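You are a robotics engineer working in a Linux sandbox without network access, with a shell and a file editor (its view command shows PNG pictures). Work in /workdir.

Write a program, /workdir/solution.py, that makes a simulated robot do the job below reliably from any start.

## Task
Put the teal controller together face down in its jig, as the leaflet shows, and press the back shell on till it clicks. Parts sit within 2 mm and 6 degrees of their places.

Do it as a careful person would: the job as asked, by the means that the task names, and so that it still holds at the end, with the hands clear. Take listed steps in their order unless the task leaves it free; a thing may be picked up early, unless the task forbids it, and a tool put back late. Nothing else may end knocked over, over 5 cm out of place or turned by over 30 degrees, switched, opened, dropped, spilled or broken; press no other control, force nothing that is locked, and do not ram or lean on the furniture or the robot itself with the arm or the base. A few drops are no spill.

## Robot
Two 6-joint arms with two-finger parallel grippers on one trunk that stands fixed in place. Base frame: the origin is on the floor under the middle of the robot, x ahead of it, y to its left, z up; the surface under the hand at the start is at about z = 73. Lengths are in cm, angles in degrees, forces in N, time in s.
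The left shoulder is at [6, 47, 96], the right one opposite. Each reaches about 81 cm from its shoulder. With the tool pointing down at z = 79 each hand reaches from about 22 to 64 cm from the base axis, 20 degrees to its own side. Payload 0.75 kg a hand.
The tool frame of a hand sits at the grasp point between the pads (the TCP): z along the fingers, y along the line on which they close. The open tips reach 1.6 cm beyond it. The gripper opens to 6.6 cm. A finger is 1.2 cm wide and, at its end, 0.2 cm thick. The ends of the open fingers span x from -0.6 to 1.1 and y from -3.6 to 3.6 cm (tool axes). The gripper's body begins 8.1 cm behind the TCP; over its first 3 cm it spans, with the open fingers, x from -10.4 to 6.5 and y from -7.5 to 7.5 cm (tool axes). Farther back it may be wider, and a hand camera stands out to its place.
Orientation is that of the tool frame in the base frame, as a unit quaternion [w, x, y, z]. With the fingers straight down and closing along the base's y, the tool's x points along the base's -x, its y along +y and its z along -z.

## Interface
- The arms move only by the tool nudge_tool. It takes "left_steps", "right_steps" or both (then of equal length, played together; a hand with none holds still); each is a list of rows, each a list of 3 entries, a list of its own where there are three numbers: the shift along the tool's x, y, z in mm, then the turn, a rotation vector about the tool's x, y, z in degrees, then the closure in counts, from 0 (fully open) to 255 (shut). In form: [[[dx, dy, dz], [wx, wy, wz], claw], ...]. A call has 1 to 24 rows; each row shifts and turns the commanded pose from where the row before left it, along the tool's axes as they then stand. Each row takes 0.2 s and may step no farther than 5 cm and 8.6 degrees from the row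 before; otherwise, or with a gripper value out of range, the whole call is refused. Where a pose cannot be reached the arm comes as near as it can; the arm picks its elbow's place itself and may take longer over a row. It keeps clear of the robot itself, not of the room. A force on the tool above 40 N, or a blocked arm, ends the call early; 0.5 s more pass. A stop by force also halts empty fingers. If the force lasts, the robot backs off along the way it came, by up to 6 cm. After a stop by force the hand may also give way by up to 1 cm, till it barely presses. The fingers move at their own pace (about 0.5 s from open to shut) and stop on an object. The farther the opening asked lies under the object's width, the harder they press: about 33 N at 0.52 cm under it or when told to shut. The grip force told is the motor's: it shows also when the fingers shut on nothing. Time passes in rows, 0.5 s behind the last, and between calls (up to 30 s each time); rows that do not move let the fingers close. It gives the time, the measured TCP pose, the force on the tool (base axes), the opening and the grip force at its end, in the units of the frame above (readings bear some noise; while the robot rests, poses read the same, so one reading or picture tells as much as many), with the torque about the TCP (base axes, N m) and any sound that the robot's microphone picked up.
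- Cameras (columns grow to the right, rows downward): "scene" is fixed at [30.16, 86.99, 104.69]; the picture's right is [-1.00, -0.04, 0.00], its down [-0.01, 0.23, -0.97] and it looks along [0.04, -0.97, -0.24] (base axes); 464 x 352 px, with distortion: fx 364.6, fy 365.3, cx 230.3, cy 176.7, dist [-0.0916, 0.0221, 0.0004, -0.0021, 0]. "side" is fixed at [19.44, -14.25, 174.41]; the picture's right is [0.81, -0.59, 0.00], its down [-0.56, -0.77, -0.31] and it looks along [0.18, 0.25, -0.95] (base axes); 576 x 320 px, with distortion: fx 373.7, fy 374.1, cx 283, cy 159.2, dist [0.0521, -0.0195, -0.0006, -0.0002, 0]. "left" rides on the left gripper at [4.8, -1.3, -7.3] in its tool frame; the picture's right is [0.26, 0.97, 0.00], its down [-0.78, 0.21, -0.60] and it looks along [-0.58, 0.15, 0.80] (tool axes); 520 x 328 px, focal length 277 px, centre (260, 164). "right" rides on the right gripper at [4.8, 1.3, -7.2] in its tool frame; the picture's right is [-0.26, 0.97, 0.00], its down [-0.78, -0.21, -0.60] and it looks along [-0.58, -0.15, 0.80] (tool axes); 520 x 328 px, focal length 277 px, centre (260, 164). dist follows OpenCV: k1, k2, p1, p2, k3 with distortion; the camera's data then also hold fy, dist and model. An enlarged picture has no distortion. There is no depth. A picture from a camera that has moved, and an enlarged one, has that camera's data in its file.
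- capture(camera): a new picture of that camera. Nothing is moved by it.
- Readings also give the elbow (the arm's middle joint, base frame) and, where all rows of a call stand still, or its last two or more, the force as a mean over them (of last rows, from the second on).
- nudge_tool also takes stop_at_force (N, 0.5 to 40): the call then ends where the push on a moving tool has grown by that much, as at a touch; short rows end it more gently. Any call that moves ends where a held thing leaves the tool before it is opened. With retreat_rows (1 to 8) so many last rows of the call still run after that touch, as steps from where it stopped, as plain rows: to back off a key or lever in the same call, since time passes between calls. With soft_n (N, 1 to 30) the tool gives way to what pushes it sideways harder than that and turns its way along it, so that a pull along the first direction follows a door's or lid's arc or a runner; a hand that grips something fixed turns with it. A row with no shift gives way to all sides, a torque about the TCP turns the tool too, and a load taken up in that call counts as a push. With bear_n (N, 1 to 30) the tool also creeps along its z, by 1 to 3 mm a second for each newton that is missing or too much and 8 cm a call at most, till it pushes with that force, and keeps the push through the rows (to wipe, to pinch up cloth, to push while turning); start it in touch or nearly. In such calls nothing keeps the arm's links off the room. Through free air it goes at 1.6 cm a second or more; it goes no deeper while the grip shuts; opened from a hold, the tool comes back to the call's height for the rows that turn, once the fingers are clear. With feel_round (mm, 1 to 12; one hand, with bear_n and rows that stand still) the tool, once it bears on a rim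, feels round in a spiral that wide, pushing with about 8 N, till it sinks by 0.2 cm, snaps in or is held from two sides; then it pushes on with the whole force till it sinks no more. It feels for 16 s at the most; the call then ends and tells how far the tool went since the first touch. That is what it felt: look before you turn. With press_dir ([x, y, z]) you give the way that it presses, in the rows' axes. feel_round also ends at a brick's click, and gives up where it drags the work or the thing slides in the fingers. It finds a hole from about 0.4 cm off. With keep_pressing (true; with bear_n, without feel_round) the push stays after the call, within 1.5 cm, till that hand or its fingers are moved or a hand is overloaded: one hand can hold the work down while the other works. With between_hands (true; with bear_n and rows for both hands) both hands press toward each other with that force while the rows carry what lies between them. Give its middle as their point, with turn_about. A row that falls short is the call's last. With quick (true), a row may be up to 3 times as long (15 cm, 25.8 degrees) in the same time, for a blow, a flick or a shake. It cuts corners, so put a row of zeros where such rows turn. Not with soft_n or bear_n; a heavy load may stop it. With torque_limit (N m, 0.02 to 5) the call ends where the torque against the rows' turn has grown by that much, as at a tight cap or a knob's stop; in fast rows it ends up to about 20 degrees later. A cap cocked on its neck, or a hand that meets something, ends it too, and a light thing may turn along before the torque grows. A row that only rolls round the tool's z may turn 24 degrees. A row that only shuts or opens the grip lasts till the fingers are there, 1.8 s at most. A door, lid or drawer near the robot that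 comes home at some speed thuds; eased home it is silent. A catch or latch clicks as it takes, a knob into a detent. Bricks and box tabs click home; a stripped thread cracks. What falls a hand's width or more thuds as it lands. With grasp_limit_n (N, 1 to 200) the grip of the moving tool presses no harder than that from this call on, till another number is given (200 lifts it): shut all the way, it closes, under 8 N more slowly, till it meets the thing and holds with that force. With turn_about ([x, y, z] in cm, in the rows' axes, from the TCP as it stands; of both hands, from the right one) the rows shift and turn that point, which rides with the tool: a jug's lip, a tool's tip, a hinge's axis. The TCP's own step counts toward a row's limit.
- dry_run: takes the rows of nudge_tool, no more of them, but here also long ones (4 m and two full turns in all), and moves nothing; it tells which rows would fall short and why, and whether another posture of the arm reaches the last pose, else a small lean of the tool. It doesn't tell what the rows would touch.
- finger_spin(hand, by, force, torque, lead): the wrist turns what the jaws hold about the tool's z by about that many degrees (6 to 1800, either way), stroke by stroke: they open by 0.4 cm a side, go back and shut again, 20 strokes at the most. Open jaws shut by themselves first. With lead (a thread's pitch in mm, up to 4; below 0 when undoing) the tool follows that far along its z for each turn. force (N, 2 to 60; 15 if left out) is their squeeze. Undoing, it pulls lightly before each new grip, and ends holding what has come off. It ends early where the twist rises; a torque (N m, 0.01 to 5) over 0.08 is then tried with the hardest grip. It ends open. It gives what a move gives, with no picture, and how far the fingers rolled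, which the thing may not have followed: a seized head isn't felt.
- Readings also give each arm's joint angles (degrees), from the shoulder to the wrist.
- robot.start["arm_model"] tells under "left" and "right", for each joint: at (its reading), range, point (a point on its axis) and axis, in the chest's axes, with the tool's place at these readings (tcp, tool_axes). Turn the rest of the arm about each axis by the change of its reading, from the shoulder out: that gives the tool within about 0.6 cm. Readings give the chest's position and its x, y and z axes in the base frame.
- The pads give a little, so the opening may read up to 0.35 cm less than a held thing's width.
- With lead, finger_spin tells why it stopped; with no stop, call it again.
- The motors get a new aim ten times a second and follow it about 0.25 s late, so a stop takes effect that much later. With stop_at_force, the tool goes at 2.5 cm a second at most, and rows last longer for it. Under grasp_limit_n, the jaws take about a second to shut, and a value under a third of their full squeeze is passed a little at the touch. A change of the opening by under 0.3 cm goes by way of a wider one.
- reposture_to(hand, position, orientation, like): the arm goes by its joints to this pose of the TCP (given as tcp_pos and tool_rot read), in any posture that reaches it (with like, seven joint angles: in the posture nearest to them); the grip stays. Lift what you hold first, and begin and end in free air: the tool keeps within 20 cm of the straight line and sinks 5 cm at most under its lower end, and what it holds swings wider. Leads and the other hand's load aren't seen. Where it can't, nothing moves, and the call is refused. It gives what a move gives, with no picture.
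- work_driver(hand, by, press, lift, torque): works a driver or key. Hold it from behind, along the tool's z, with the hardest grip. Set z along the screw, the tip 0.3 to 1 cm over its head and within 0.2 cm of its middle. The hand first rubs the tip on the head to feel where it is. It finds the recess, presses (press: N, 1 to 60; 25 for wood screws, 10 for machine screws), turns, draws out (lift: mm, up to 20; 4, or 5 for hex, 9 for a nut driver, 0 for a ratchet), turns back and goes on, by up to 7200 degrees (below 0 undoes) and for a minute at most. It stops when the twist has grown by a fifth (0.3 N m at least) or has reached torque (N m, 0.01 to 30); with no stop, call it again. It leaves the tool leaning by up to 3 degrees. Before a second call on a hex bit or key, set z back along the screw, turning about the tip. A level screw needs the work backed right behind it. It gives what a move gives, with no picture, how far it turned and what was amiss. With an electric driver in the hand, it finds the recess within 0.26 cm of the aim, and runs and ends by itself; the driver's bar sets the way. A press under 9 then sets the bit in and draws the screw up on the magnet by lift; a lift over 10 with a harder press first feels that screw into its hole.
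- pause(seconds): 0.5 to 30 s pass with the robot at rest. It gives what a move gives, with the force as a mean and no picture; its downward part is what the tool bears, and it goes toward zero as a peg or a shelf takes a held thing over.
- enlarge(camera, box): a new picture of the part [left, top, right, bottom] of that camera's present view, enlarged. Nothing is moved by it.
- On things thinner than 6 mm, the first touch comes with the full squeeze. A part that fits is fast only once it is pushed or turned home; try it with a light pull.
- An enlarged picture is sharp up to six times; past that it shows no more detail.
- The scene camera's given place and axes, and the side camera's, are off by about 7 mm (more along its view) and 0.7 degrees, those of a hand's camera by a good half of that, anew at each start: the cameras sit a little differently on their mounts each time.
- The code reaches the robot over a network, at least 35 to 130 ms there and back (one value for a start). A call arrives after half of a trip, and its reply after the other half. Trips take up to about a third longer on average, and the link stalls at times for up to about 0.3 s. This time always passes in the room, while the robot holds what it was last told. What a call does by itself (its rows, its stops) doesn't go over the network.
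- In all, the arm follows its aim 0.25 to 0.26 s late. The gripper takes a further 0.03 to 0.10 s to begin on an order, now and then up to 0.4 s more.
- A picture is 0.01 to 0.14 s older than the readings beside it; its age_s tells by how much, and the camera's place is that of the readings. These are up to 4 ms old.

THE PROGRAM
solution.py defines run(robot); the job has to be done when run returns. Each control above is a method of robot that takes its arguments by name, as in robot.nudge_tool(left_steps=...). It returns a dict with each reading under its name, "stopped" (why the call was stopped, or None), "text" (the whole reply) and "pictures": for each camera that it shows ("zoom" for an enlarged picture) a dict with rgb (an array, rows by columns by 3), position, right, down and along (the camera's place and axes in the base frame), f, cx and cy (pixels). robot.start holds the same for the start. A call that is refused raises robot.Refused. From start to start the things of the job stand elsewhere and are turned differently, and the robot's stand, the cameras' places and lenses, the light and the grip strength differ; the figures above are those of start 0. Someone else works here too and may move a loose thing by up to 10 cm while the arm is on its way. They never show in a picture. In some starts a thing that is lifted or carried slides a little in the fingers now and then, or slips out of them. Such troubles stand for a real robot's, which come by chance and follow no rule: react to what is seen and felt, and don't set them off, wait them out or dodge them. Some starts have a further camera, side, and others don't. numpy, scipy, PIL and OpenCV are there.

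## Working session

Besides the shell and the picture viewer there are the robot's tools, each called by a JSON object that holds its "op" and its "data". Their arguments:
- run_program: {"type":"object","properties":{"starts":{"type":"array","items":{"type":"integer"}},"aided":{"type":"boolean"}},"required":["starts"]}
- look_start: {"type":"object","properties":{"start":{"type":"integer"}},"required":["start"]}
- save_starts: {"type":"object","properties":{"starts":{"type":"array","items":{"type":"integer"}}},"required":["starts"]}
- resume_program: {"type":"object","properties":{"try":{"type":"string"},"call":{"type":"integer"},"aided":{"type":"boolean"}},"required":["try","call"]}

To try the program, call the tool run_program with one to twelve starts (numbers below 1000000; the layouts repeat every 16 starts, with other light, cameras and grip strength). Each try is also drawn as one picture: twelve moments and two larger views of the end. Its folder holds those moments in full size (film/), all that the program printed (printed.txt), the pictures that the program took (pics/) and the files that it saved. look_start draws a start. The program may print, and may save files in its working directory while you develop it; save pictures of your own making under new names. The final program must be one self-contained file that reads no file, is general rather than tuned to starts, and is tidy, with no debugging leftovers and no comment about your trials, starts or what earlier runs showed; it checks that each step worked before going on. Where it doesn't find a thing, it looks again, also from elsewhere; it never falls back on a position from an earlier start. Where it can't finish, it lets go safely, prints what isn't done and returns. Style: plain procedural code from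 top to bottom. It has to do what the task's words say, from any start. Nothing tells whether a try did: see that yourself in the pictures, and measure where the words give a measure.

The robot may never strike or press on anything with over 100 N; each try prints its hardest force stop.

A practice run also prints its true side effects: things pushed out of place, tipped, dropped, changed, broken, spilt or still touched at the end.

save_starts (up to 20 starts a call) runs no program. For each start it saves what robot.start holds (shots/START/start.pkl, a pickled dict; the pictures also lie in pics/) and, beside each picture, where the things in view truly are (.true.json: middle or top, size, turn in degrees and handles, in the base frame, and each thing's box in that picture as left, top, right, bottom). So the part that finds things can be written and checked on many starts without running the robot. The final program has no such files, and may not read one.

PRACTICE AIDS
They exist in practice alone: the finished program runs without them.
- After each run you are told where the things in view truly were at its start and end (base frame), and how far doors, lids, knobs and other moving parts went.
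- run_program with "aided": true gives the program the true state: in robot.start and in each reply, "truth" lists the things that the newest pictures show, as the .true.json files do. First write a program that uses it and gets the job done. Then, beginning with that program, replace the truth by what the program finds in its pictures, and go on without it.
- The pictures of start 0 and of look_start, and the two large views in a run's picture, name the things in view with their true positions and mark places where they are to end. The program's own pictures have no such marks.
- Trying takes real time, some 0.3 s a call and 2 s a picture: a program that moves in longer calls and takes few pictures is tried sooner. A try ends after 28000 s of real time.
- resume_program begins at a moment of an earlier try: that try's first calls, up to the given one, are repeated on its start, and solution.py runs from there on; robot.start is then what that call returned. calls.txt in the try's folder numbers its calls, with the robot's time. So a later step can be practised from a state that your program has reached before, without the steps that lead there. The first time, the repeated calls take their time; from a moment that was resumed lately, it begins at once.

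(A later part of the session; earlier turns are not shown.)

```bash
cd /workdir; cat src/c_vision.py
```

```text
# ---------------------------------------------------------------- seeing

WIDTH, HEIGHT = 520, 328
HUES = {"teal": (172, 20), "green": (130, 28), "orange": (21, 11), "yellow": (46, 11), "amber": (40, 14), "purple": (282, 35),
        "wood": (33, 18)}
COLOURS = list(HUES) + ["white", "dark"]


def nominal_mount(hand):
    s = -1 if hand == "left" else 1
    right, along = np.array([-.256 * s, .96668, 0]), np.array([-.5768, -.15275 * s, .80248])
    M = pose((4.835, 1.279 * s, -7.259))
    M[:3, :3] = np.c_[right, np.cross(along, right), along]
    return M


def mount(hand):
    return nominal_mount(hand) @ pose(ARM[hand]["cal"][12:15], ARM[hand]["cal"][15:])


def camera(view):
    return tool_at(view["hand"], view["q"]) @ mount(view["hand"])


def pixels(view, C):
    """Picture positions of points in the camera's frame."""
    return view["centre"] + view["f"] * C[..., :2] / np.maximum(C[..., 2:], .5)


def wide_view(hand):
    return dict(hand=hand, f=ARM[hand]["focal"], centre=np.array([WIDTH, HEIGHT]) / 2, q=ARM[hand]["q"])


def unhidden(view):
    """Mask of the picture's parts that the fingers leave free."""
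    mask = np.ones((HEIGHT, WIDTH), np.uint8)
    to_camera = inv(mount(view["hand"]))
    for side in (1, -1):
        finger = np.vstack([finger_section(z, view["opening"], side) for z in (1.6, -5.5)])
        y = view["opening"] / 2
        root = [[x, side * (y + dy), z] for x, z in ((2.25, -3.6), (3.1, -5.9), (-2, -5.9)) for dy in (.5, 4)]
        for solid in (finger, root):
            hull = cv2.convexHull(np.clip(pixels(view, apply(to_camera, solid)), -2e4, 2e4).astype(np.int32))
            cv2.fillConvexPoly(mask, hull, 0)
    margin = int(3 + view["f"] * .004)
    return cv2.erode(mask, np.ones((2 * margin + 1,) * 2), borderValue=0)


def snap(robot, hand, points=None, margin=12):
    """A picture of the hand's camera, enlarged around the given points of the room if there are any."""
    arm = ARM[hand]
    zoom = 1
    if points is not None:
        wide = wide_view(hand)
        u = np.clip(pixels(wide, apply(inv(camera(wide)), points)), 0, (WIDTH, HEIGHT))
        zoom = np.clip(min((WIDTH, HEIGHT) / (np.ptp(u, axis=0) + 2 * margin)), 1, 6)
        half = np.array([WIDTH, HEIGHT]) / zoom / 2
        middle = np.clip((u.min(0) + u.max(0)) / 2, half, (WIDTH, HEIGHT) - half)
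    if zoom > 1.1:
        picture = robot.enlarge(camera=hand, box=[round(v) for v in np.r_[middle - half, middle + half]])["pictures"]["zoom"]
    else:
        picture = robot.capture(camera=hand)["pictures"][hand]
    # The picture's own place is a fresher reading of the joints, but lies a steady bit off the tool's.
    T = pose(picture["position"])
    T[:3, :3] = np.c_[picture["right"], picture["down"], picture["along"]]
    T = T @ inv(nominal_mount(hand))
    if arm["fresh"]:
        arm["shifts"].append(T[:3, 3] - chain(hand, arm["q"])[0][:3, 3])
    T[:3, 3] -= np.median(arm["shifts"], 0)
    arm["q"], arm["fresh"] = joints_for(hand, base_error(hand, arm["cal"]) @ T) + arm["cal"][:6], False
    view = dict(hand=hand, q=arm["q"].copy(), opening=arm["opening"], f=picture["f"],
                centre=np.array([picture["cx"], picture["cy"]]), image=np.array(picture["rgb"], np.float32))
    view["free"] = unhidden(view)
    return view


def blocked(m, P, eye):
    """Which of the points P the thing m hides from the eye, both in its own frame."""
    ray = (eye - P) / norm(eye - P, axis=1)[:, None] + 1e-9
    ends = np.stack([(m["size"] * [-1, -1, 0] - P) / ray, (m["size"] - P) / ray])
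    near, far = np.maximum(ends.min(0).max(1), .05), ends.max(0).min(1)
    hit = np.flatnonzero(far > near)
    t = near[hit, None] + np.minimum(far - near, 5)[hit, None] * np.linspace(0, 1, 50)
    Q = P[hit, None] + ray[hit, None] * t[..., None]
    j, i = np.moveaxis(((Q[..., :2] + m["size"][:2] + .1) * CELLS).astype(int), -1, 0)
    out = np.zeros(len(P), bool)
    out[hit] = ((Q[..., 2] < m["high"][i, j] - .01) & (Q[..., 2] > m["low"][i, j] + .01)).any(1)
    return out


def edge_points(m, eye, step):
    """Points on the edges that show from the eye, and the edges' directions, in the thing's frame."""
    edges = m["edges"]
    for r, z0, z1 in m["drums"]:
        a = np.arctan2(eye[1], eye[0]) + np.array([1, -1]) * np.arccos(min(1, r / (norm(eye[:2]) + 1e-9)))
        edges = np.r_[edges, posts(r * np.c_[np.cos(a), np.sin(a)], z0, z1)]
    span = edges[:, 1] - edges[:, 0]
    length = norm(span, axis=1)
    way = span / (length[:, None] + 1e-9)
    along = np.arange(step / 2, length.sum(), step)
    k = np.searchsorted(length.cumsum(), along)
    P, way = edges[k, 1] - way[k] * (length.cumsum()[k] - along)[:, None], way[k]
    ray = (eye - P) / norm(eye - P, axis=1)[:, None]
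    shows = abs((ray * way).sum(1)) < .97
    if "high" in m:
        shows &= ~blocked(m, P, eye)
    return P[shows], way[shows]


def in_sight(view, C, covers):
    """Which points of the camera's frame are in the picture and hidden neither by fingers nor by covers."""
    u = np.clip(pixels(view, C), 0, (WIDTH - 1, HEIGHT - 1)).astype(int)
    good = (view["free"][u[:, 1], u[:, 0]] > 0) & (C[:, 2] > 1)
    for name, T in covers:
        good &= ~blocked(MODEL[name], apply(inv(T), C), inv(T)[:3, 3])
    return good


def edges_across(image, u, normal, reach):
    """Offsets and strengths (0 to 1) of the sharp edges met along each normal."""
    steps = np.arange(-reach - 4, reach + 5)
    line = 0
    for aside in (-1.5, 0, 1.5):
        q = (u[:, None] + normal[:, None] * steps[:, None] + aside * normal[:, None, ::-1] * [1, -1] - .5).astype(np.float32)
        line = line + cv2.remap(image, q[..., 0], q[..., 1], cv2.INTER_LINEAR, borderMode=cv2.BORDER_REPLICATE) / 3
    slope, drift = (line[:, 5:-3] - line[:, 3:-5]) / 2, (line[:, 8:] - line[:, :-8]) / 8
    size = norm(slope, axis=2)
    sharp = (norm(slope - drift, axis=2) / ((line[:, 5:-3] + line[:, 3:-5]).mean(2) / 2 + 20))[:, 1:-1]
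    before, here, after = size[:, :-2], size[:, 1:-1], size[:, 2:]
    peak = (here >= before) & (here > after)
    fine = .5 * (before - after) / np.minimum(before - 2 * here + after, -1e-6)
    return steps[5:-5] + peak * fine, peak * sharp ** 2 / (sharp ** 2 + .05 ** 2)


def fit(view, m, T0, slack, doubt, covers=()):
    """Lays the model's edges on the picture's, beginning at the pose T0 in the camera's frame.

    slack: how far T0 may be off (cm, degrees, own axes); doubt: the same in the picture (cm).
    Returns the pose, the share of its edges that were seen, the share in sight and the fit's information.
    """
    T, scale = T0, view["f"] / norm(T0[:3, 3])
    prior = 1 / np.array(slack, float) ** 2
    widths = np.geomspace(max(1.5, min(doubt * scale, 14)), 1, 5)
    for n, width in enumerate(np.r_[np.repeat(widths, 2), 1]):
        if n % 4 == 0:
            P, way = edge_points(m, inv(T)[:3, 3], max(3.5 / scale, norm(np.diff(m["edges"], axis=1), axis=2).sum() / 700))
            good = in_sight(view, apply(T, P), covers)
            if good.sum() < 12:
                return T0, 0, 0, np.zeros((6, 6))
            P, way = P[good], way[good]
        C = apply(T, P)
        u = pixels(view, C)
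        normal = (pixels(view, apply(T, P + way * .01)) - u)[:, ::-1] * [1, -1]
        normal /= norm(normal, axis=1)[:, None] + 1e-9
        offsets, strengths = edges_across(view["image"], u, normal, int(3 * width) + 3)
        pull = strengths * np.exp(-.5 * (offsets / width) ** 2)
        total = pull.sum(1)
        weight = total / (total + .15)
        row = (np.c_[normal, -(normal * C[:, :2]).sum(1) / C[:, 2]] * view["f"] / C[:, 2:]) @ T[:3, :3]
        J = np.c_[row, np.cross(P, row) * RAD]
        JW = J.T * weight / (width ** 2 * max(1, len(P) / 150))
        gradient = JW @ ((pull * offsets).sum(1) / (total + 1e-9)) - prior * twist(inv(T0) @ T)
        step = np.linalg.solve(JW @ J + np.diag(prior), gradient)
        T = T @ pose(step[:3], step[3:])
    return T, weight.mean(), good.mean(), JW @ J


def colour_maps(image):
    """How much each pixel has of each of COLOURS."""
    hue, saturation, _ = cv2.split(cv2.cvtColor(np.maximum(image, 0) + 4, cv2.COLOR_RGB2HSV))
    strong = np.clip((saturation - .14) / .24, 0, 1)
    maps = [strong * np.exp(-(wrap(hue - middle) / width) ** 2) for middle, width in HUES.values()]
    return maps + [np.log(image.min(2) + 12) / .6, -np.log(image.max(2) + 12) / .6]


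def paint_score(m, mean_of):
    """How well the colours suit the model; mean_of(colour, points) averages a colour map."""
    return sum(np.clip(mean_of(colour, inside) - mean_of(colour, outside), -.5, .8) / .8
               for colour, inside, outside in m["paints"]) / len(m["paints"])


def paint_match(view, m, T, covers=()):
    def mean_of(colour, P):
        C = apply(T, P)
        good = in_sight(view, C, covers)
        u = np.clip(pixels(view, C[good] if good.any() else C), 0, (WIDTH - 1, HEIGHT - 1)).astype(int)
        return view["colours"][COLOURS.index(colour)][u[:, 1], u[:, 0]].mean()

    if "colours" not in view:
        view["colours"] = colour_maps(cv2.GaussianBlur(view["image"], (0, 0), 1) * ARM[view["hand"]]["balance"])
    return paint_score(m, mean_of)


def top_view(views, middle, span, cell):
    """Edge maps (eight directions) and colour maps of the views as seen from above.

    They lie on the level plane through middle and reach span (x, y) from it.
    """
    half = np.ceil(np.array(span) / cell).astype(int)
    corner, level, fine = middle[:2] - (half + .5) * cell, middle[2], 3
    total = np.zeros((8 + len(COLOURS), *(2 * half[::-1] + 1)), np.float32)
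    weights = np.zeros_like(total[0])

    def project(view, first, last, fine):
        X, Y = np.meshgrid(*[corner[k] + (np.arange(first[k] * fine, last[k] * fine) + .5) * cell / fine for k in (0, 1)])
        C = apply(inv(camera(view)), np.dstack([X, Y, X * 0 + level]))
        u = (pixels(view, C) - .5).astype(np.float32)
        steep = (camera(view)[2, 3] - level) / norm(C, axis=2)
        return u, (cv2.remap(view["free"], u, None, cv2.INTER_NEAREST) * (C[..., 2] > 1) * (steep > .3)).astype(np.float32), steep

    for view in views:
        _, free, steep = project(view, (0, 0), 2 * half + 1, 1)
        weight = (free * steep ** 10).astype(np.float32)
        j, i, w, h = cv2.boundingRect((weight > weight.max() * (.03 if len(views) > 1 else 0)).astype(np.uint8))
        if w == 0:
            continue
        blur = .4 * view["f"] * cell / fine * steep[free > 0].max() / (camera(view)[2, 3] - level)
        u, free, _ = project(view, (j, i), (j + w, i + h), fine)
        top = cv2.remap(cv2.GaussianBlur(view["image"], (0, 0), max(blur, .5)) * ARM[view["hand"]]["balance"],
                        u, None, cv2.INTER_LINEAR, borderMode=cv2.BORDER_REPLICATE)
        sharp = cv2.GaussianBlur(top, (0, 0), .7) - .8 * cv2.GaussianBlur(top, (0, 0), 3)
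        gx, gy = (cv2.Sobel(sharp, -1, *d) / (8 * (top.mean(2, keepdims=True) + 20)) for d in ((1, 0), (0, 1)))
        xx, yy, xy = (gx * gx).sum(2), (gy * gy).sum(2), (gx * gy).sum(2)
        maps = []
        for a in np.arange(8, dtype=np.float32) * np.pi / 4:
            energy = np.maximum((xx - yy) * np.cos(a) + 2 * xy * np.sin(a) - .4 * (xx + yy), 0)
            maps.append(2 * cv2.dilate(energy / (energy + .025 ** 2) * free, None))
        part = np.s_[..., i:i + h, j:j + w]
        total[part] += [cv2.resize(M, (w, h), interpolation=cv2.INTER_AREA) * weight[part] for M in maps + colour_maps(top)]
        weights[part] += weight[part]
    total /= weights + np.float32(1e-12)
    for k, M in enumerate(total):
        if k < 8:
            M[:] = cv2.GaussianBlur(M, (0, 0), .7) - cv2.GaussianBlur(M, (0, 0), 5)
        elif weights.any():
            M[weights == 0] = np.median(M[weights > 0])
    eye = camera(views[0])[:3, 3] if len(views) == 1 else np.r_[middle[:2], 900]
    return dict(maps=total, corner=corner, level=level, cell=cell, eye=eye)


def scan(top, m, guesses, reach, taken=(), keep=1):
    """Slides each guessed pose by up to reach (x, y) over a top view. Returns the best (score, pose) pairs.

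    taken: (name, pose) of things on whose ground it isn't looked for.
    """
    M, cell, eye = top["maps"], top["cell"], top["eye"]
    steps = np.ceil(np.array(reach) / cell).astype(int)

    def on_plane(Q):
        return (eye + (Q - eye) * (top["level"] - eye[2]) / (Q[:, 2:] - eye[2]))[:, :2]

    def mean_over(channels, Q):
        first = np.clip(((on_plane(Q) - top["corner"]) / cell).astype(int) - steps, 0, M.shape[:0:-1] - 2 * steps - 1)
        return sum(M[k, i:i + 2 * steps[1] + 1, j:j + 2 * steps[0] + 1] for k, (j, i) in zip(channels, first)) / max(len(Q), 1)

    shifts = np.dstack(np.meshgrid(*[np.arange(-s, s + 1) * cell for s in steps]))
    best, which = np.full(shifts.shape[:2], -9.), np.zeros(shifts.shape[:2], int)
    for n, T in enumerate(guesses):
        P, way = edge_points(m, apply(inv(T), eye), max(cell * .7, norm(np.diff(m["edges"], axis=1), axis=2).sum() / 220))
        d = on_plane(apply(T, P + way * .01)) - on_plane(apply(T, P))
        score = mean_over(np.round(np.arctan2(d[:, 0], -d[:, 1]) / np.pi * 8).astype(int) % 8, apply(T, P))
        score = .65 * score + .35 * paint_score(m, lambda c, Q: mean_over([8 + COLOURS.index(c)] * len(Q), apply(T, Q)))
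        which[score > best], best = n, np.maximum(score, best)
    for name, T in taken:
        local = apply(inv(T), np.dstack([guesses[0][:2, 3] + shifts, np.full(best.shape, T[2, 3])]))
        best[(abs(local[..., :2]) < MODEL[name]["size"][:2] + .3).all(2)] = -9
    found = []
    for _ in range(keep):
        i, j = np.unravel_index(best.argmax(), best.shape)
        if best[i, j] > 0:
            found.append((best[i, j], pose((*shifts[i, j], 0)) @ guesses[which[i, j]]))
        best[norm(shifts - shifts[i, j], axis=2) < m["size"][1]] = -9
    return found


# ---------------------------------------------------------------- calibration
# Per arm: six joint offsets, the shoulder's offset and the camera's offset on its mount.

CAL_SPREAD = np.array([2.5] * 6 + [.5, .5, 1, .6, .6, .6] + [.3] * 3 + [.6] * 3)
SIGHTINGS = []      # (hand, joint readings, spot or None for the fingers, pose in the camera's frame, information)
SPOTS = []          # [pose, height it rests at, name] of things while they lay still


def note_sighting(view, spot, T, information):
    floor = np.diag(np.array([.02, .02, .03, .12, .12, .08]) ** 2)
    SIGHTINGS.append((view["hand"], view["q"], spot, T, inv(inv(information + np.eye(6) * 1e-6) + floor)))


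def calibrate(rounds=2):
    """Finds the offsets that make all sightings agree, with the things lying level at their heights."""
    first = {hand: 18 * k for k, hand in enumerate(HANDS)}
    for n in range(rounds):
        A, b = np.zeros((36 + 6 * len(SPOTS),) * 2), np.zeros(36 + 6 * len(SPOTS))
        terms = [(first[hand] + np.arange(18), np.eye(18), -ARM[hand]["cal"], np.diag(CAL_SPREAD ** -2.)) for hand in HANDS]
        for k, (T, height, _) in enumerate(SPOTS):
            level = turn_of(T[:3, :3].T @ turn([0, 0, yaw_of(T)]))
            terms.append((36 + 6 * k + np.arange(6), np.eye(6), np.r_[0, 0, height - T[2, 3], level], np.diag([1e-4, 1e-4, 400, 40, 40, 1e-4])))
        for hand, q, spot, T, information in SIGHTINGS:
            cal, J = ARM[hand]["cal"], np.zeros((6, 24))
            J[:, 12:18] = adjoint(inv(T))
            if spot is None:
                miss, spot = twist(inv(mount(hand) @ T)), 0
            else:
                tool = chain(hand, q + cal[:6])[0]
                seen = tool @ mount(hand) @ T
                J[:, :6] = np.kron(np.eye(2), seen[:3, :3].T) @ jacobian(hand, q + cal[:6], seen[:3, 3])
                J[:, 6:12], J[:, 18:] = adjoint(inv(seen) @ pose(SHOULDER[hand])), -np.eye(6)
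                miss = twist(inv(base_error(hand, cal) @ seen) @ SPOTS[spot][0])
            outlier = miss @ information @ miss / (25 * 30 ** max(0, rounds - n - 2))
            columns = np.r_[first[hand] + np.arange(18), 36 + 6 * spot + np.arange(6)][:len(b) - 18]
            terms.append((columns, J[:, :len(columns)], miss, information / (1 + outlier)))
        for columns, J, miss, information in terms:
            A[np.ix_(columns, columns)] += J.T @ information @ J
            b[columns] += J.T @ information @ miss
        step = np.linalg.solve(A, b)
        for hand in HANDS:
            ARM[hand]["cal"] = ARM[hand]["cal"] + step[first[hand]:first[hand] + 18]
        for spot, x in zip(SPOTS, step[36:].reshape(-1, 6)):
            spot[0] = spot[0] @ pose(x[:3], x[3:])
```

```bash
cd /workdir; cat src/d_plan.py src/e_find.py
```

```text
# ---------------------------------------------------------------- planning

PLACE = {}      # pose of each thing, as last seen
ROOM = {}       # the mat's pose, the height map of all that stands fixed and the margin kept from it
ORIGIN, GRID, SPAN = np.array([0., -75]), 10, (1500, 1000)
DOWN = pose(v=(0, 180, 0))
HOVER = 3.5


def grips(width, level, lowest, depth, squeeze, azimuths=(0, 180), spots=((0, 0),), leans=range(-20, 46, 5), best=15, extra=0):
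    """Tool poses in a thing's frame that pinch it at the height level, leaning about the closing line.

    depth: how far up the finger it is pinched; lowest: the fingertips stay above that; best: the favoured lean.
    """
    found = []
    for azimuth, (x, y), lean in itertools.product(azimuths, spots, leans):
        up = depth if abs(lean) > 50 else min(depth, (level - lowest - .5 * abs(np.sin(lean * RAD))) / np.cos(lean * RAD))
        T = flat(x, y, level, azimuth) @ DOWN @ pose(v=(0, lean, 0)) @ pose((.07 * up - .35, 0, up - 1.6))
        cost = ((lean - best) / (20 if lean > best else 16)) ** 2 + .3 * (abs(x) + abs(y) > 0) + extra
        found.append(dict(pose=T, width=width, squeeze=squeeze, cost=cost))
    return found


BUTTON_GRIPS = grips(1.4, 1.125, .3, .35, 14, (0,))
GRIPS = {"jig": grips(1.38, 1.45, .8, .4, 30, spots=[(x, y) for x in (-4.1, 4.1) for y in (-3.5, 3.5)], azimuths=(90, 270))
         + grips(1.38, 1.45, .8, .4, 30, spots=[(-7.6, 0), (7.6, 0)]),
         "front": grips(5.8, .65, .2, .25, 20, spots=((0, 0), (-2, 0), (2, 0))),
         "back": grips(5.8, 1.0, .5, .25, 20, (0,), ((0, 0), (-2, 0), (2, 0))),
         "sheet": grips(4.4, .08, -.3, .3, 14, spots=((0, 0), (-1.2, 0), (1.2, 0))),
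         "board": grips(4.8, .08, -.3, .3, 20, spots=((0, 0), (-1.2, 0), (1.2, 0)))
         + grips(4.1, .4, .18, .2, 25, (90, 270), [(-4, 0)], extra=3) + grips(3.08, .4, .18, .2, 25, (90, 270), [(4.2, 0)], extra=3),
         "battery": grips(2.6, .45, .17, .2, 12) + grips(3.6, .55, .33, .2, 12, (90, 270), extra=1),
         "motor": grips(1.4, .55, .2, .2, 14) + grips(2.6, .65, .35, .2, 14, (90, 270), extra=1),
         "key": grips(2.9, 1.125, .3, .35, 14, range(0, 90, 15), leans=range(-30, 46, 5), best=-8),
         **{colour: BUTTON_GRIPS for colour in RINGS}}

# thing: (what it goes into, its pose there, the height above that at which it enters and at which it is let go)
SEAT = {"front": ("jig", flat(0, 0, 1), .85, .1), "key": ("front", flat(4, 0, -.35), 1.05, .6),
        **{colour: ("front", flat(x, y, -.35), 1.05, .65) for colour, (x, y) in RINGS.items()},
        "sheet": ("front", flat(0, 0, .85), 1.05, .57), "board": ("front", flat(0, 0, 1.2), .7, .3),
        "battery": ("board", flat(-4, 0, .16), .4, .1), "motor": ("board", flat(4.2, 0, .16), .4, .1),
        "back": ("front", flat(0, 0, 1.1), .4, .2)}


def cells_of(P):
    j, i = np.moveaxis(((P[..., :2] - ORIGIN) * GRID).astype(int), -1, 0)
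    return np.clip(i, 0, SPAN[0] - 1), np.clip(j, 0, SPAN[1] - 1)


def lay_ground(mat, leaflet=(-60, 60)):
    """The table, the mat, the robot's platform and, as a slope behind the mat between two of its x, the leaflet."""
    X, Y = np.meshgrid(*[ORIGIN[k] + np.arange(SPAN[1 - k]) / GRID for k in (0, 1)])
    x, y, _ = np.moveaxis(apply(inv(mat), np.dstack([X, Y, X])), -1, 0)
    slope = np.clip((y - 16.5) * 1.45, 0, 27) * ((x > leaflet[0]) & (x < leaflet[1]) | (y > 22))
    ground = np.where((abs(x) < 36) & (abs(y) < 16), MAT_TOP, TABLE_TOP + slope)
    ROOM.update(mat=mat, ground=np.where(X < 16, 88, ground).astype(np.float32))


def obstacles(without=None, places=PLACE):
    """Height maps of all but one thing, widened by 0.1, 0.4 and 1.5 cm."""
    H = ROOM["ground"].copy()
    for name, T in places.items():
        if name != without:
            P = apply(T, MODEL[name]["skin"])
            np.maximum.at(H, cells_of(P), P[:, 2].astype(np.float32))
    return [cv2.dilate(H, np.ones((n, n))) for n in (3, 9, 31)]


def finger_points(opening):
    mix = np.linspace(0, 1, 4)[:, None, None]
    sections = [finger_section(z, opening, side) for z in (1.6, 1.3, 1, .5, 0, -1, -2, -3.5) for side in (1, -1)]
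    return np.vstack([(s[[0, 3]] * mix + s[[1, 2]] * (1 - mix)).reshape(-1, 3) for s in sections])


BODY = np.array([[x, y, z] for x, z in ((6.5, -6.5), (6.5, -9), (2, -5.5), (-2, -5.5), (-4, -8.1), (-7, -9.5), (-10.4, -10.8), (-10.4, -14))
                 for y in np.linspace(-7.5, 7.5, 7)] + list(itertools.product((-4, 4), (-4, 4), (-14, -18, -22))))


def clearance(tools, points, heights):
    """Least height of the tool's points over a height map, for each tool pose."""
    P = points @ np.swapaxes(tools[..., :3, :3], -1, -2) + tools[..., None, :3, 3]
    return (P[..., 2] - heights[cells_of(P)]).min(-1)


def strain(hand, tools):
    """How awkward the tool poses are for the arm; infinite where it can't take them."""
    q = joints_for(hand, tools)
    margin = np.minimum(q - LOW, HIGH - q)
    cost = (np.maximum(50 - q[..., 2], 0) / 11) ** 2 + (np.maximum(q[..., 2] - 125, 0) / 10) ** 2
    cost += (np.maximum(15 - margin, 0) ** 2).sum(-1) / 100
    return np.where((margin > 3).all(-1), cost, np.inf)


def twins(name, T):
    """The poses in which the thing looks the same as in T."""
    return T[..., None, :, :] @ np.array([flat(0, 0, 0, a) for a in range(0, 360, MODEL[name]["period"] or 15)])


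def grip_costs(hand, name, T, choices, maps=None):
    """Cost of having the thing at the pose(s) T in each of the grips, for each of its twins."""
    tools = twins(name, T)[..., None, :, :] @ np.array([g["pose"] for g in choices])
    cost = strain(hand, tools) + strain(hand, raised(tools, HOVER + 1)) / 4
    if maps is not None:
        for width in {g["width"] for g in choices}:
            which = np.isfinite(cost) & [g["width"] == width for g in choices]
            fingers = np.r_[finger_points(width), finger_points(min(width + .6, FULL_OPEN))]
            clear = (clearance(tools[which], fingers, maps[0]) > 0) & (clearance(tools[which], BODY, maps[2]) > .5)
            cost[which] += np.where(clear, np.clip(-3 * clearance(tools[which], fingers, maps[1]), 0, 1.5), np.inf)
    return cost


def best_move(name, start, goal, maps):
    """The cheapest way of taking the thing from start to goal in one hand: (cost, hand, grip, start's twin)."""
    moves = []
    for hand in HANDS:
        take, give = (grip_costs(hand, name, T, GRIPS[name], maps) for T in (start, goal))
        cost = take + give.min(0) + [g["cost"] for g in GRIPS[name]]
        twin, k = np.unravel_index(cost.argmin(), cost.shape)
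        moves.append((cost[twin, k], hand, GRIPS[name][k], twins(name, start)[twin]))
    return min(moves, key=lambda move: move[0])


def resting_places(name, maps):
    """Poses in which the thing could be put down on a free part of the mat."""
    free = cv2.distanceTransform((abs(maps[0] - MAT_TOP) < .05).astype(np.uint8), cv2.DIST_L2, 5) / GRID
    a, b, _ = MODEL[name]["size"]
    spine = at(np.linspace([b - a, 0], [a - b, 0], 5), 0)
    poses = np.array([ROOM["mat"] @ flat(x, y, 0, yaw) for x in np.arange(-32, 33, 2) for y in np.arange(-14, 15, 1)
                      for yaw in range(0, MODEL[name]["period"] or 1, 15)])
    poses = poses[clearance(poses * [1, 1, 0, 1] * [[1], [1], [0], [1]], spine, -free) > b + .8]
    return poses[::len(poses) // 2500 + 1]


def plan_move(name, goal):
    """The next move toward goal, by way of a resting place if no hand can do it at once.

    Returns (cost, hand, grip, the pose it is taken at, the resting place or None).
    """
    start, maps = PLACE[name], obstacles(name)
    plans = [best_move(name, start, goal, maps) + (None,)]
    if plans[0][0] > 6:
        stops, own = resting_places(name, maps), np.array([g["cost"] for g in GRIPS[name]])
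        there = [grip_costs(hand, name, stops, GRIPS[name]).min(1) + own for hand in HANDS]
        rough = sum(np.min([(cost + grip_costs(hand, name, T, GRIPS[name], maps).min(0)).min(1)
                            for hand, cost in zip(HANDS, there)], 0) for T in (start, goal))
        for stop in stops[np.argsort(rough + .01 * norm(stops[:, :2, 3] - start[:2, 3], axis=1))[:12]]:
            first, second = best_move(name, start, stop, maps), best_move(name, stop, goal, maps)
            plans.append((first[0] + second[0] + (9 if name in ("sheet", "board") else 4),) + first[1:] + (stop,))
    return min(plans, key=lambda plan: plan[0])


def seat_in_jig(name):
    holder, T, _, _ = SEAT[name]
    return T if holder == "jig" else seat_in_jig(holder) @ T


# ---------------------------------------------------------------- moving

def follow(robot, hand, path, pace=3.0, claw=None, **options):
    """Runs along a path of joint readings, each joint commanded ahead by its friction."""
    arm = ARM[hand]
    way = np.tanh(np.diff([arm["q"], *path], axis=0) / .1)
    aims = np.array([arm["q"], *path]) + arm["sag"] + np.r_[way[:1], way] * DRAG
    return send(robot, hand, spaced(hand, aims, pace), claw, **options)


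def line(hand, start, end):
    """Joint readings along the straight way between two tool poses, as far as it can be reached."""
    shift, spin = end[:3, 3] - start[:3, 3], turn_of(end[:3, :3] @ start[:3, :3].T)
    count = int(norm(shift) / 2) + 1
    poses = [pose(start[:3, 3] + shift * k / count, spin * k / count) @ pose(v=turn_of(start[:3, :3])) for k in range(1, count + 1)]
    return [q for q in joints_for(hand, np.array(poses)) if q[2] > LOW[2] - 5]


def lift(robot, hand, height, pace=1.0):
    now = tool_at(hand)
    return follow(robot, hand, line(hand, now, raised(now, height)) or [ARM[hand]["q"] - [0, height, 0, 0, 0, 0]], pace)


def travel(robot, hand, target, load=np.zeros((0, 3)), claw=None):
    """Goes to a tool pose in free air, as low as is safe. load: points of a held thing."""
    now, heights = tool_at(hand), obstacles()[2]
    points, ways = np.r_[finger_points(FULL_OPEN), BODY, load], []
    for rise in (0, 2, 4, 7, 11, 16):
        ends = np.array([raised(now, rise), raised(target, rise)])
        a, b = joints_for(hand, ends)
        if rise == 0 or min(a[2], b[2]) > LOW[2]:
            shares = np.linspace(0, 1, int(abs(b - a).max() / 4) + 2)
            plain = a + shares[:, None] * (b - a)
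            tools = np.array([tool_at(hand, q) for q in plain])
            tools[:, 2, 3] = np.interp(shares, (0, 1), ends[:, 2, 3])
            level = joints_for(hand, tools)
            middle = np.where((level > LOW).all(1, keepdims=True) & (level < HIGH).all(1, keepdims=True), level, plain)
            room = clearance(np.array([tool_at(hand, q) for q in middle]), points, heights).min()
            path = line(hand, now, ends[0]) + list(middle[1:]) + line(hand, ends[1], target) if rise else list(middle[1:])
            ways.append((room, path))
            if room > ROOM["margin"]:
                break
    return not follow(robot, hand, max(ways, key=lambda way: way[0])[1], 3.0, claw)["stopped"]


def set_fingers(robot, hand, opening, **options):
    return send(robot, hand, [ARM[hand]["aim"]], claw_for(opening), **options)


def claw_for(opening):
    return int(np.clip(round(255 * (1 - opening / FULL_OPEN)), 0, 255))


def park(robot, hand):
    spot = flat(28, 40 if hand == "left" else -40, 100) @ DOWN
    if norm(tool_at(hand)[:3, 3] - spot[:3, 3]) > 5:
        travel(robot, hand, spot)


def make_room(robot, hand):
    park(robot, HANDS[hand == "left"])


def viewpoints(hand, point, distances, slants):
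    """Tool poses from which the point shows clear of the fingers, with their joint readings and their strain."""
    sight = mount(hand)[:3, :3] @ [0, -.28, .96]
    upright = pose(v=np.cross(sight, [0, 0, 1]) / norm(sight[:2]) * np.arccos(sight[2]) / RAD) @ pose(-mount(hand)[:3, 3])
    rolls = np.array([DOWN @ flat(0, 0, 0, roll) @ upright for roll in range(0, 360, 30)])
    eyes = np.array([flat(*point, azimuth) @ pose(v=(0, slant, 0)) @ pose((0, 0, distance))
                     for azimuth in range(0, 360, 24) for slant in slants for distance in distances])
    tools = (eyes[:, None] @ rolls).reshape(-1, 4, 4)
    tools = tools[(strain(hand, tools) < 3) & (tools[:, 2, 2] < -.7)]
    tools = tools[clearance(tools, np.r_[finger_points(FULL_OPEN), BODY], obstacles()[2]) > ROOM["margin"] + 1.5]
    return tools, joints_for(hand, tools), strain(hand, tools)

# ---------------------------------------------------------------- finding things

STATIONS = ((28, 8, 19), (31, 32, 16), (34, 21, 10), (41, 33, 4), (39, 8, 5), (45, 8, -10), (50, 30, -12))
LANDMARKS = ("jig", "front", "board", "sheet")
FIELD = np.array([48, 0, 74.5])


def corners(name, T, margin=0):
    a, b, height = MODEL[name]["size"]
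    return apply(T, np.r_[at(box(0, 0, a + margin, b + margin), 0), at(box(0, 0, a + margin, b + margin), height)])


def centre(name, T):
    return apply(T, [0, 0, MODEL[name]["size"][2] / 2])


def turned(name, T, by=180, step=None):
    """The pose T turned about the upright through the thing's middle, by up to so many degrees either way."""
    m, c = MODEL[name], centre(name, T)
    by = min(by, (m["period"] if tilt_of(T) % 170 < 10 else 360) / 2)
    angles = np.linspace(-by, by, 2 * int(np.ceil(by / (step or min(15, 30 / m["size"][0])))) + 1)
    return [pose(c, (0, 0, a)) @ pose(-c) @ T for a in angles]


def recognise(view, name, hypotheses, reach, covers=(), keep=1):
    """Looks for the thing in a view. hypotheses: (guessed poses, slack of the fit, handicap).

    Returns what was found, the best first: dicts of quality, pose and the details of the fit.
    """
    m, cam = MODEL[name], camera(view)
    cell = .16 if m["size"][0] > 3 or reach > 4 else .08
    middle = apply(hypotheses[0][0][0], [0, 0, m["face"]])
    top, found = top_view([view], middle, [reach + norm(m["size"]) + 1.5] * 2, cell), []
    for guesses, slack, handicap in hypotheses:
        for _, guess in scan(top, m, guesses, (reach, reach), keep=keep):
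            T = fit(view, m, inv(cam) @ guess, slack, cell * 1.5, covers)[0]
            T, seen, share, information = fit(view, m, T, slack, .06, covers)
            paint = paint_match(view, m, T, covers)
            quality = seen + .15 * min(paint, .6) - handicap - max(.45 - share, 0)
            found.append(dict(quality=quality, pose=cam @ T, seen=seen, paint=paint, share=share, information=information))
    return sorted(found, key=lambda f: -f["quality"])


def glance(robot, hand, name, hypotheses, reach, covers=(), least=.72):
    """Takes a close picture of where the thing is thought to be. Returns what was found there, or None."""
    guesses = hypotheses[0][0]
    view = snap(robot, hand, corners(name, guesses[len(guesses) // 2], reach * .7))
    cam = camera(view)
    found = recognise(view, name, hypotheses, reach, [(other, inv(cam) @ T) for other, T in covers])
    if found and found[0]["quality"] > least and found[0]["paint"] > 0:
        return dict(found[0], view=view)


def stations(robot, hand):
    """Takes the hand over its half of the table, halting at each station."""
    make_room(robot, hand)
    s = 1 if hand == "left" else -1
    for x, y, lean in STATIONS:
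        travel(robot, hand, flat(x, s * y, 98, -s * 15) @ DOWN @ pose(v=(0, lean, 0)), claw=0)
        yield snap(robot, hand)


def fit_mount(hand, views):
    """Finds how the camera sits from the fingers, which alone stay dark in all views."""
    view = dict(views[0], image=np.max([v["image"] for v in views], 0), free=np.ones((HEIGHT, WIDTH), np.uint8))
    m, slack = fingers_model(np.median([v["opening"] for v in views])), [.5, .5, .5, .5, .5, .5]
    fits = [fit(view, m, pose(shift) @ inv(nominal_mount(hand)), slack, .2)
            for shift in itertools.product((-.6, -.2, .2, .6), (-.6, -.2, .2, .6), (-.4, .4))]
    T, _, _, information = max(fits, key=lambda f: f[1])
    note_sighting(view, None, T, information)


def find_mat(views):
    """Lays the ground from the views and balances their colours on the mat's grey."""
    top = top_view(views, FIELD - [0, 0, 1.2], (38, 66), .4)
    mat = scan(top, MAT, [flat(FIELD[0], 0, MAT_TOP, yaw) for yaw in np.arange(-100, -79, 1.5)], (14, 24))[0][1]
    xs = np.arange(-45, 45, .5)
    j, i = ((apply(mat, [[x, y, 0] for x in xs for y in (19, 20, 21)])[:, :2] - top["corner"]) / top["cell"]).astype(int).T
    wood = top["maps"][8 + COLOURS.index("wood")][np.clip(i, 0, 330), np.clip(j, 0, 190)].reshape(-1, 3).mean(1)
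    width = 84
    first = np.convolve(wood, np.ones(width), "valid").argmin()
    lay_ground(mat, (xs[first] - 2, xs[first + width - 1] + 2))
    P = apply(mat, [[x, y, 0] for x in range(-32, 33, 2) for y in range(-12, 13, 2)])
    for hand in {view["hand"] for view in views}:
        greys = []
        for view in [v for v in views if v["hand"] == hand]:
            C = apply(inv(camera(view)), P)
            j, i = pixels(view, C[in_sight(view, C, ())]).astype(int).T
            greys += list(view["image"][i, j] + 1)
        tint = np.median(greys / np.mean(greys, 1, keepdims=True), 0)
        ARM[hand]["balance"] = (1 / tint).astype(np.float32)


def sight_jig(robot, hand, count=6):
    """Looks at the jig from postures that differ as much as they can, calibrating after each."""
    make_room(robot, hand)
    visited, slack = [], [2, 2, 2, 4, 4, 5]
    for _ in range(count + 3):
        tools, q, cost = viewpoints(hand, centre("jig", PLACE["jig"]), (24, 30, 40, 50), (5, 20, 35, 50))
        far = norm(tools[:, :3, 3] - PLACE["jig"][:3, 3], axis=1)
        cost = cost + far / 5 + abs((tools[:, :3, 0] @ PLACE["jig"][:3, 0])) * 2 + np.maximum(40 - q[:, 4], 0) / 3
        if visited:
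            cost -= np.min([norm((q - v) * [2, 1, 1, 1, 1.5, .4], axis=1) for v in visited], 0) / 12
        else:
            cost += norm(q - ARM[hand]["q"], axis=1) / 40
        travel(robot, hand, tools[cost.argmin()])
        visited.append(ARM[hand]["q"])
        known = sum(s[0] == hand and s[2] is not None for s in SIGHTINGS)
        found = None
        for reach, spin in ((2.5, 8), (12, 90))[known < 1:]:
            found = found or glance(robot, hand, "jig", [(turned("jig", PLACE["jig"], spin), slack, 0)], reach, least=.62)
        if found:
            note_landmark("jig", found)
            calibrate(3)
            PLACE["jig"] = SPOTS[SIGHTINGS[-1][2]][0]
            if known + 1 == count:
                return True
    return False


def note_landmark(name, found):
    """Notes a sighting; the thing gets a new spot if it isn't where it was seen before."""
    view, T = found["view"], found["pose"]
    known = sum(s[0] == view["hand"] and s[2] is not None for s in SIGHTINGS)
    earlier = [k for k, spot in enumerate(SPOTS) if spot[2] == name]
    if earlier:
        T = min(twins(name, T), key=lambda twin: norm(twist(inv(SPOTS[earlier[-1]][0]) @ twin)))
    if not earlier or norm((T - SPOTS[earlier[-1]][0])[:2, 3]) > max(1.5, 10 / (1 + known)):
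        SPOTS.append([T, MAT_TOP + .9 * (name in ("sheet", "board")), name])
        earlier = [len(SPOTS) - 1]
    change = adjoint(inv(found["pose"]) @ T)
    note_sighting(view, earlier[-1], inv(camera(view)) @ T, change.T @ found["information"] @ change)


def survey(robot):
    """Calibrates both arms and finds where everything lies."""
    lay_ground(flat(43, 0, MAT_TOP, -90))
    ROOM["margin"] = 7
    views = []
    for hand in HANDS:
        views += stations(robot, hand)
        fit_mount(hand, views[-len(STATIONS):])
    calibrate()
    find_mat(views)
    guesses = turned("jig", flat(*FIELD[:2], MAT_TOP, -90), step=5)
    PLACE["jig"] = max((f for hand in HANDS for f in scan(top_view([v for v in views if v["hand"] == hand], FIELD, (32, 50), .3),
                                                          MODEL["jig"], guesses, (20, 38))), key=lambda f: f[0])[1]
    if not all([sight_jig(robot, hand) for hand in HANDS[::-1]]):
        return False
    find_mat(views)
    middle = np.r_[ROOM["mat"][:2, 3], FIELD[2]]
    top, taken = top_view(views, middle, (29, 49), .2), []
    for name, m in MODEL.items():
        guess = flat(*middle[:2], MAT_TOP + .9 * (name in ("sheet", "board")), -90)
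        found = scan(top, m, turned(name, guess), (19.5, 39.5), taken)
        if found:
            taken.append((name, found[0][1]))
            PLACE.setdefault(name, found[0][1])
    ROOM["margin"] = 1.2
    return True
```

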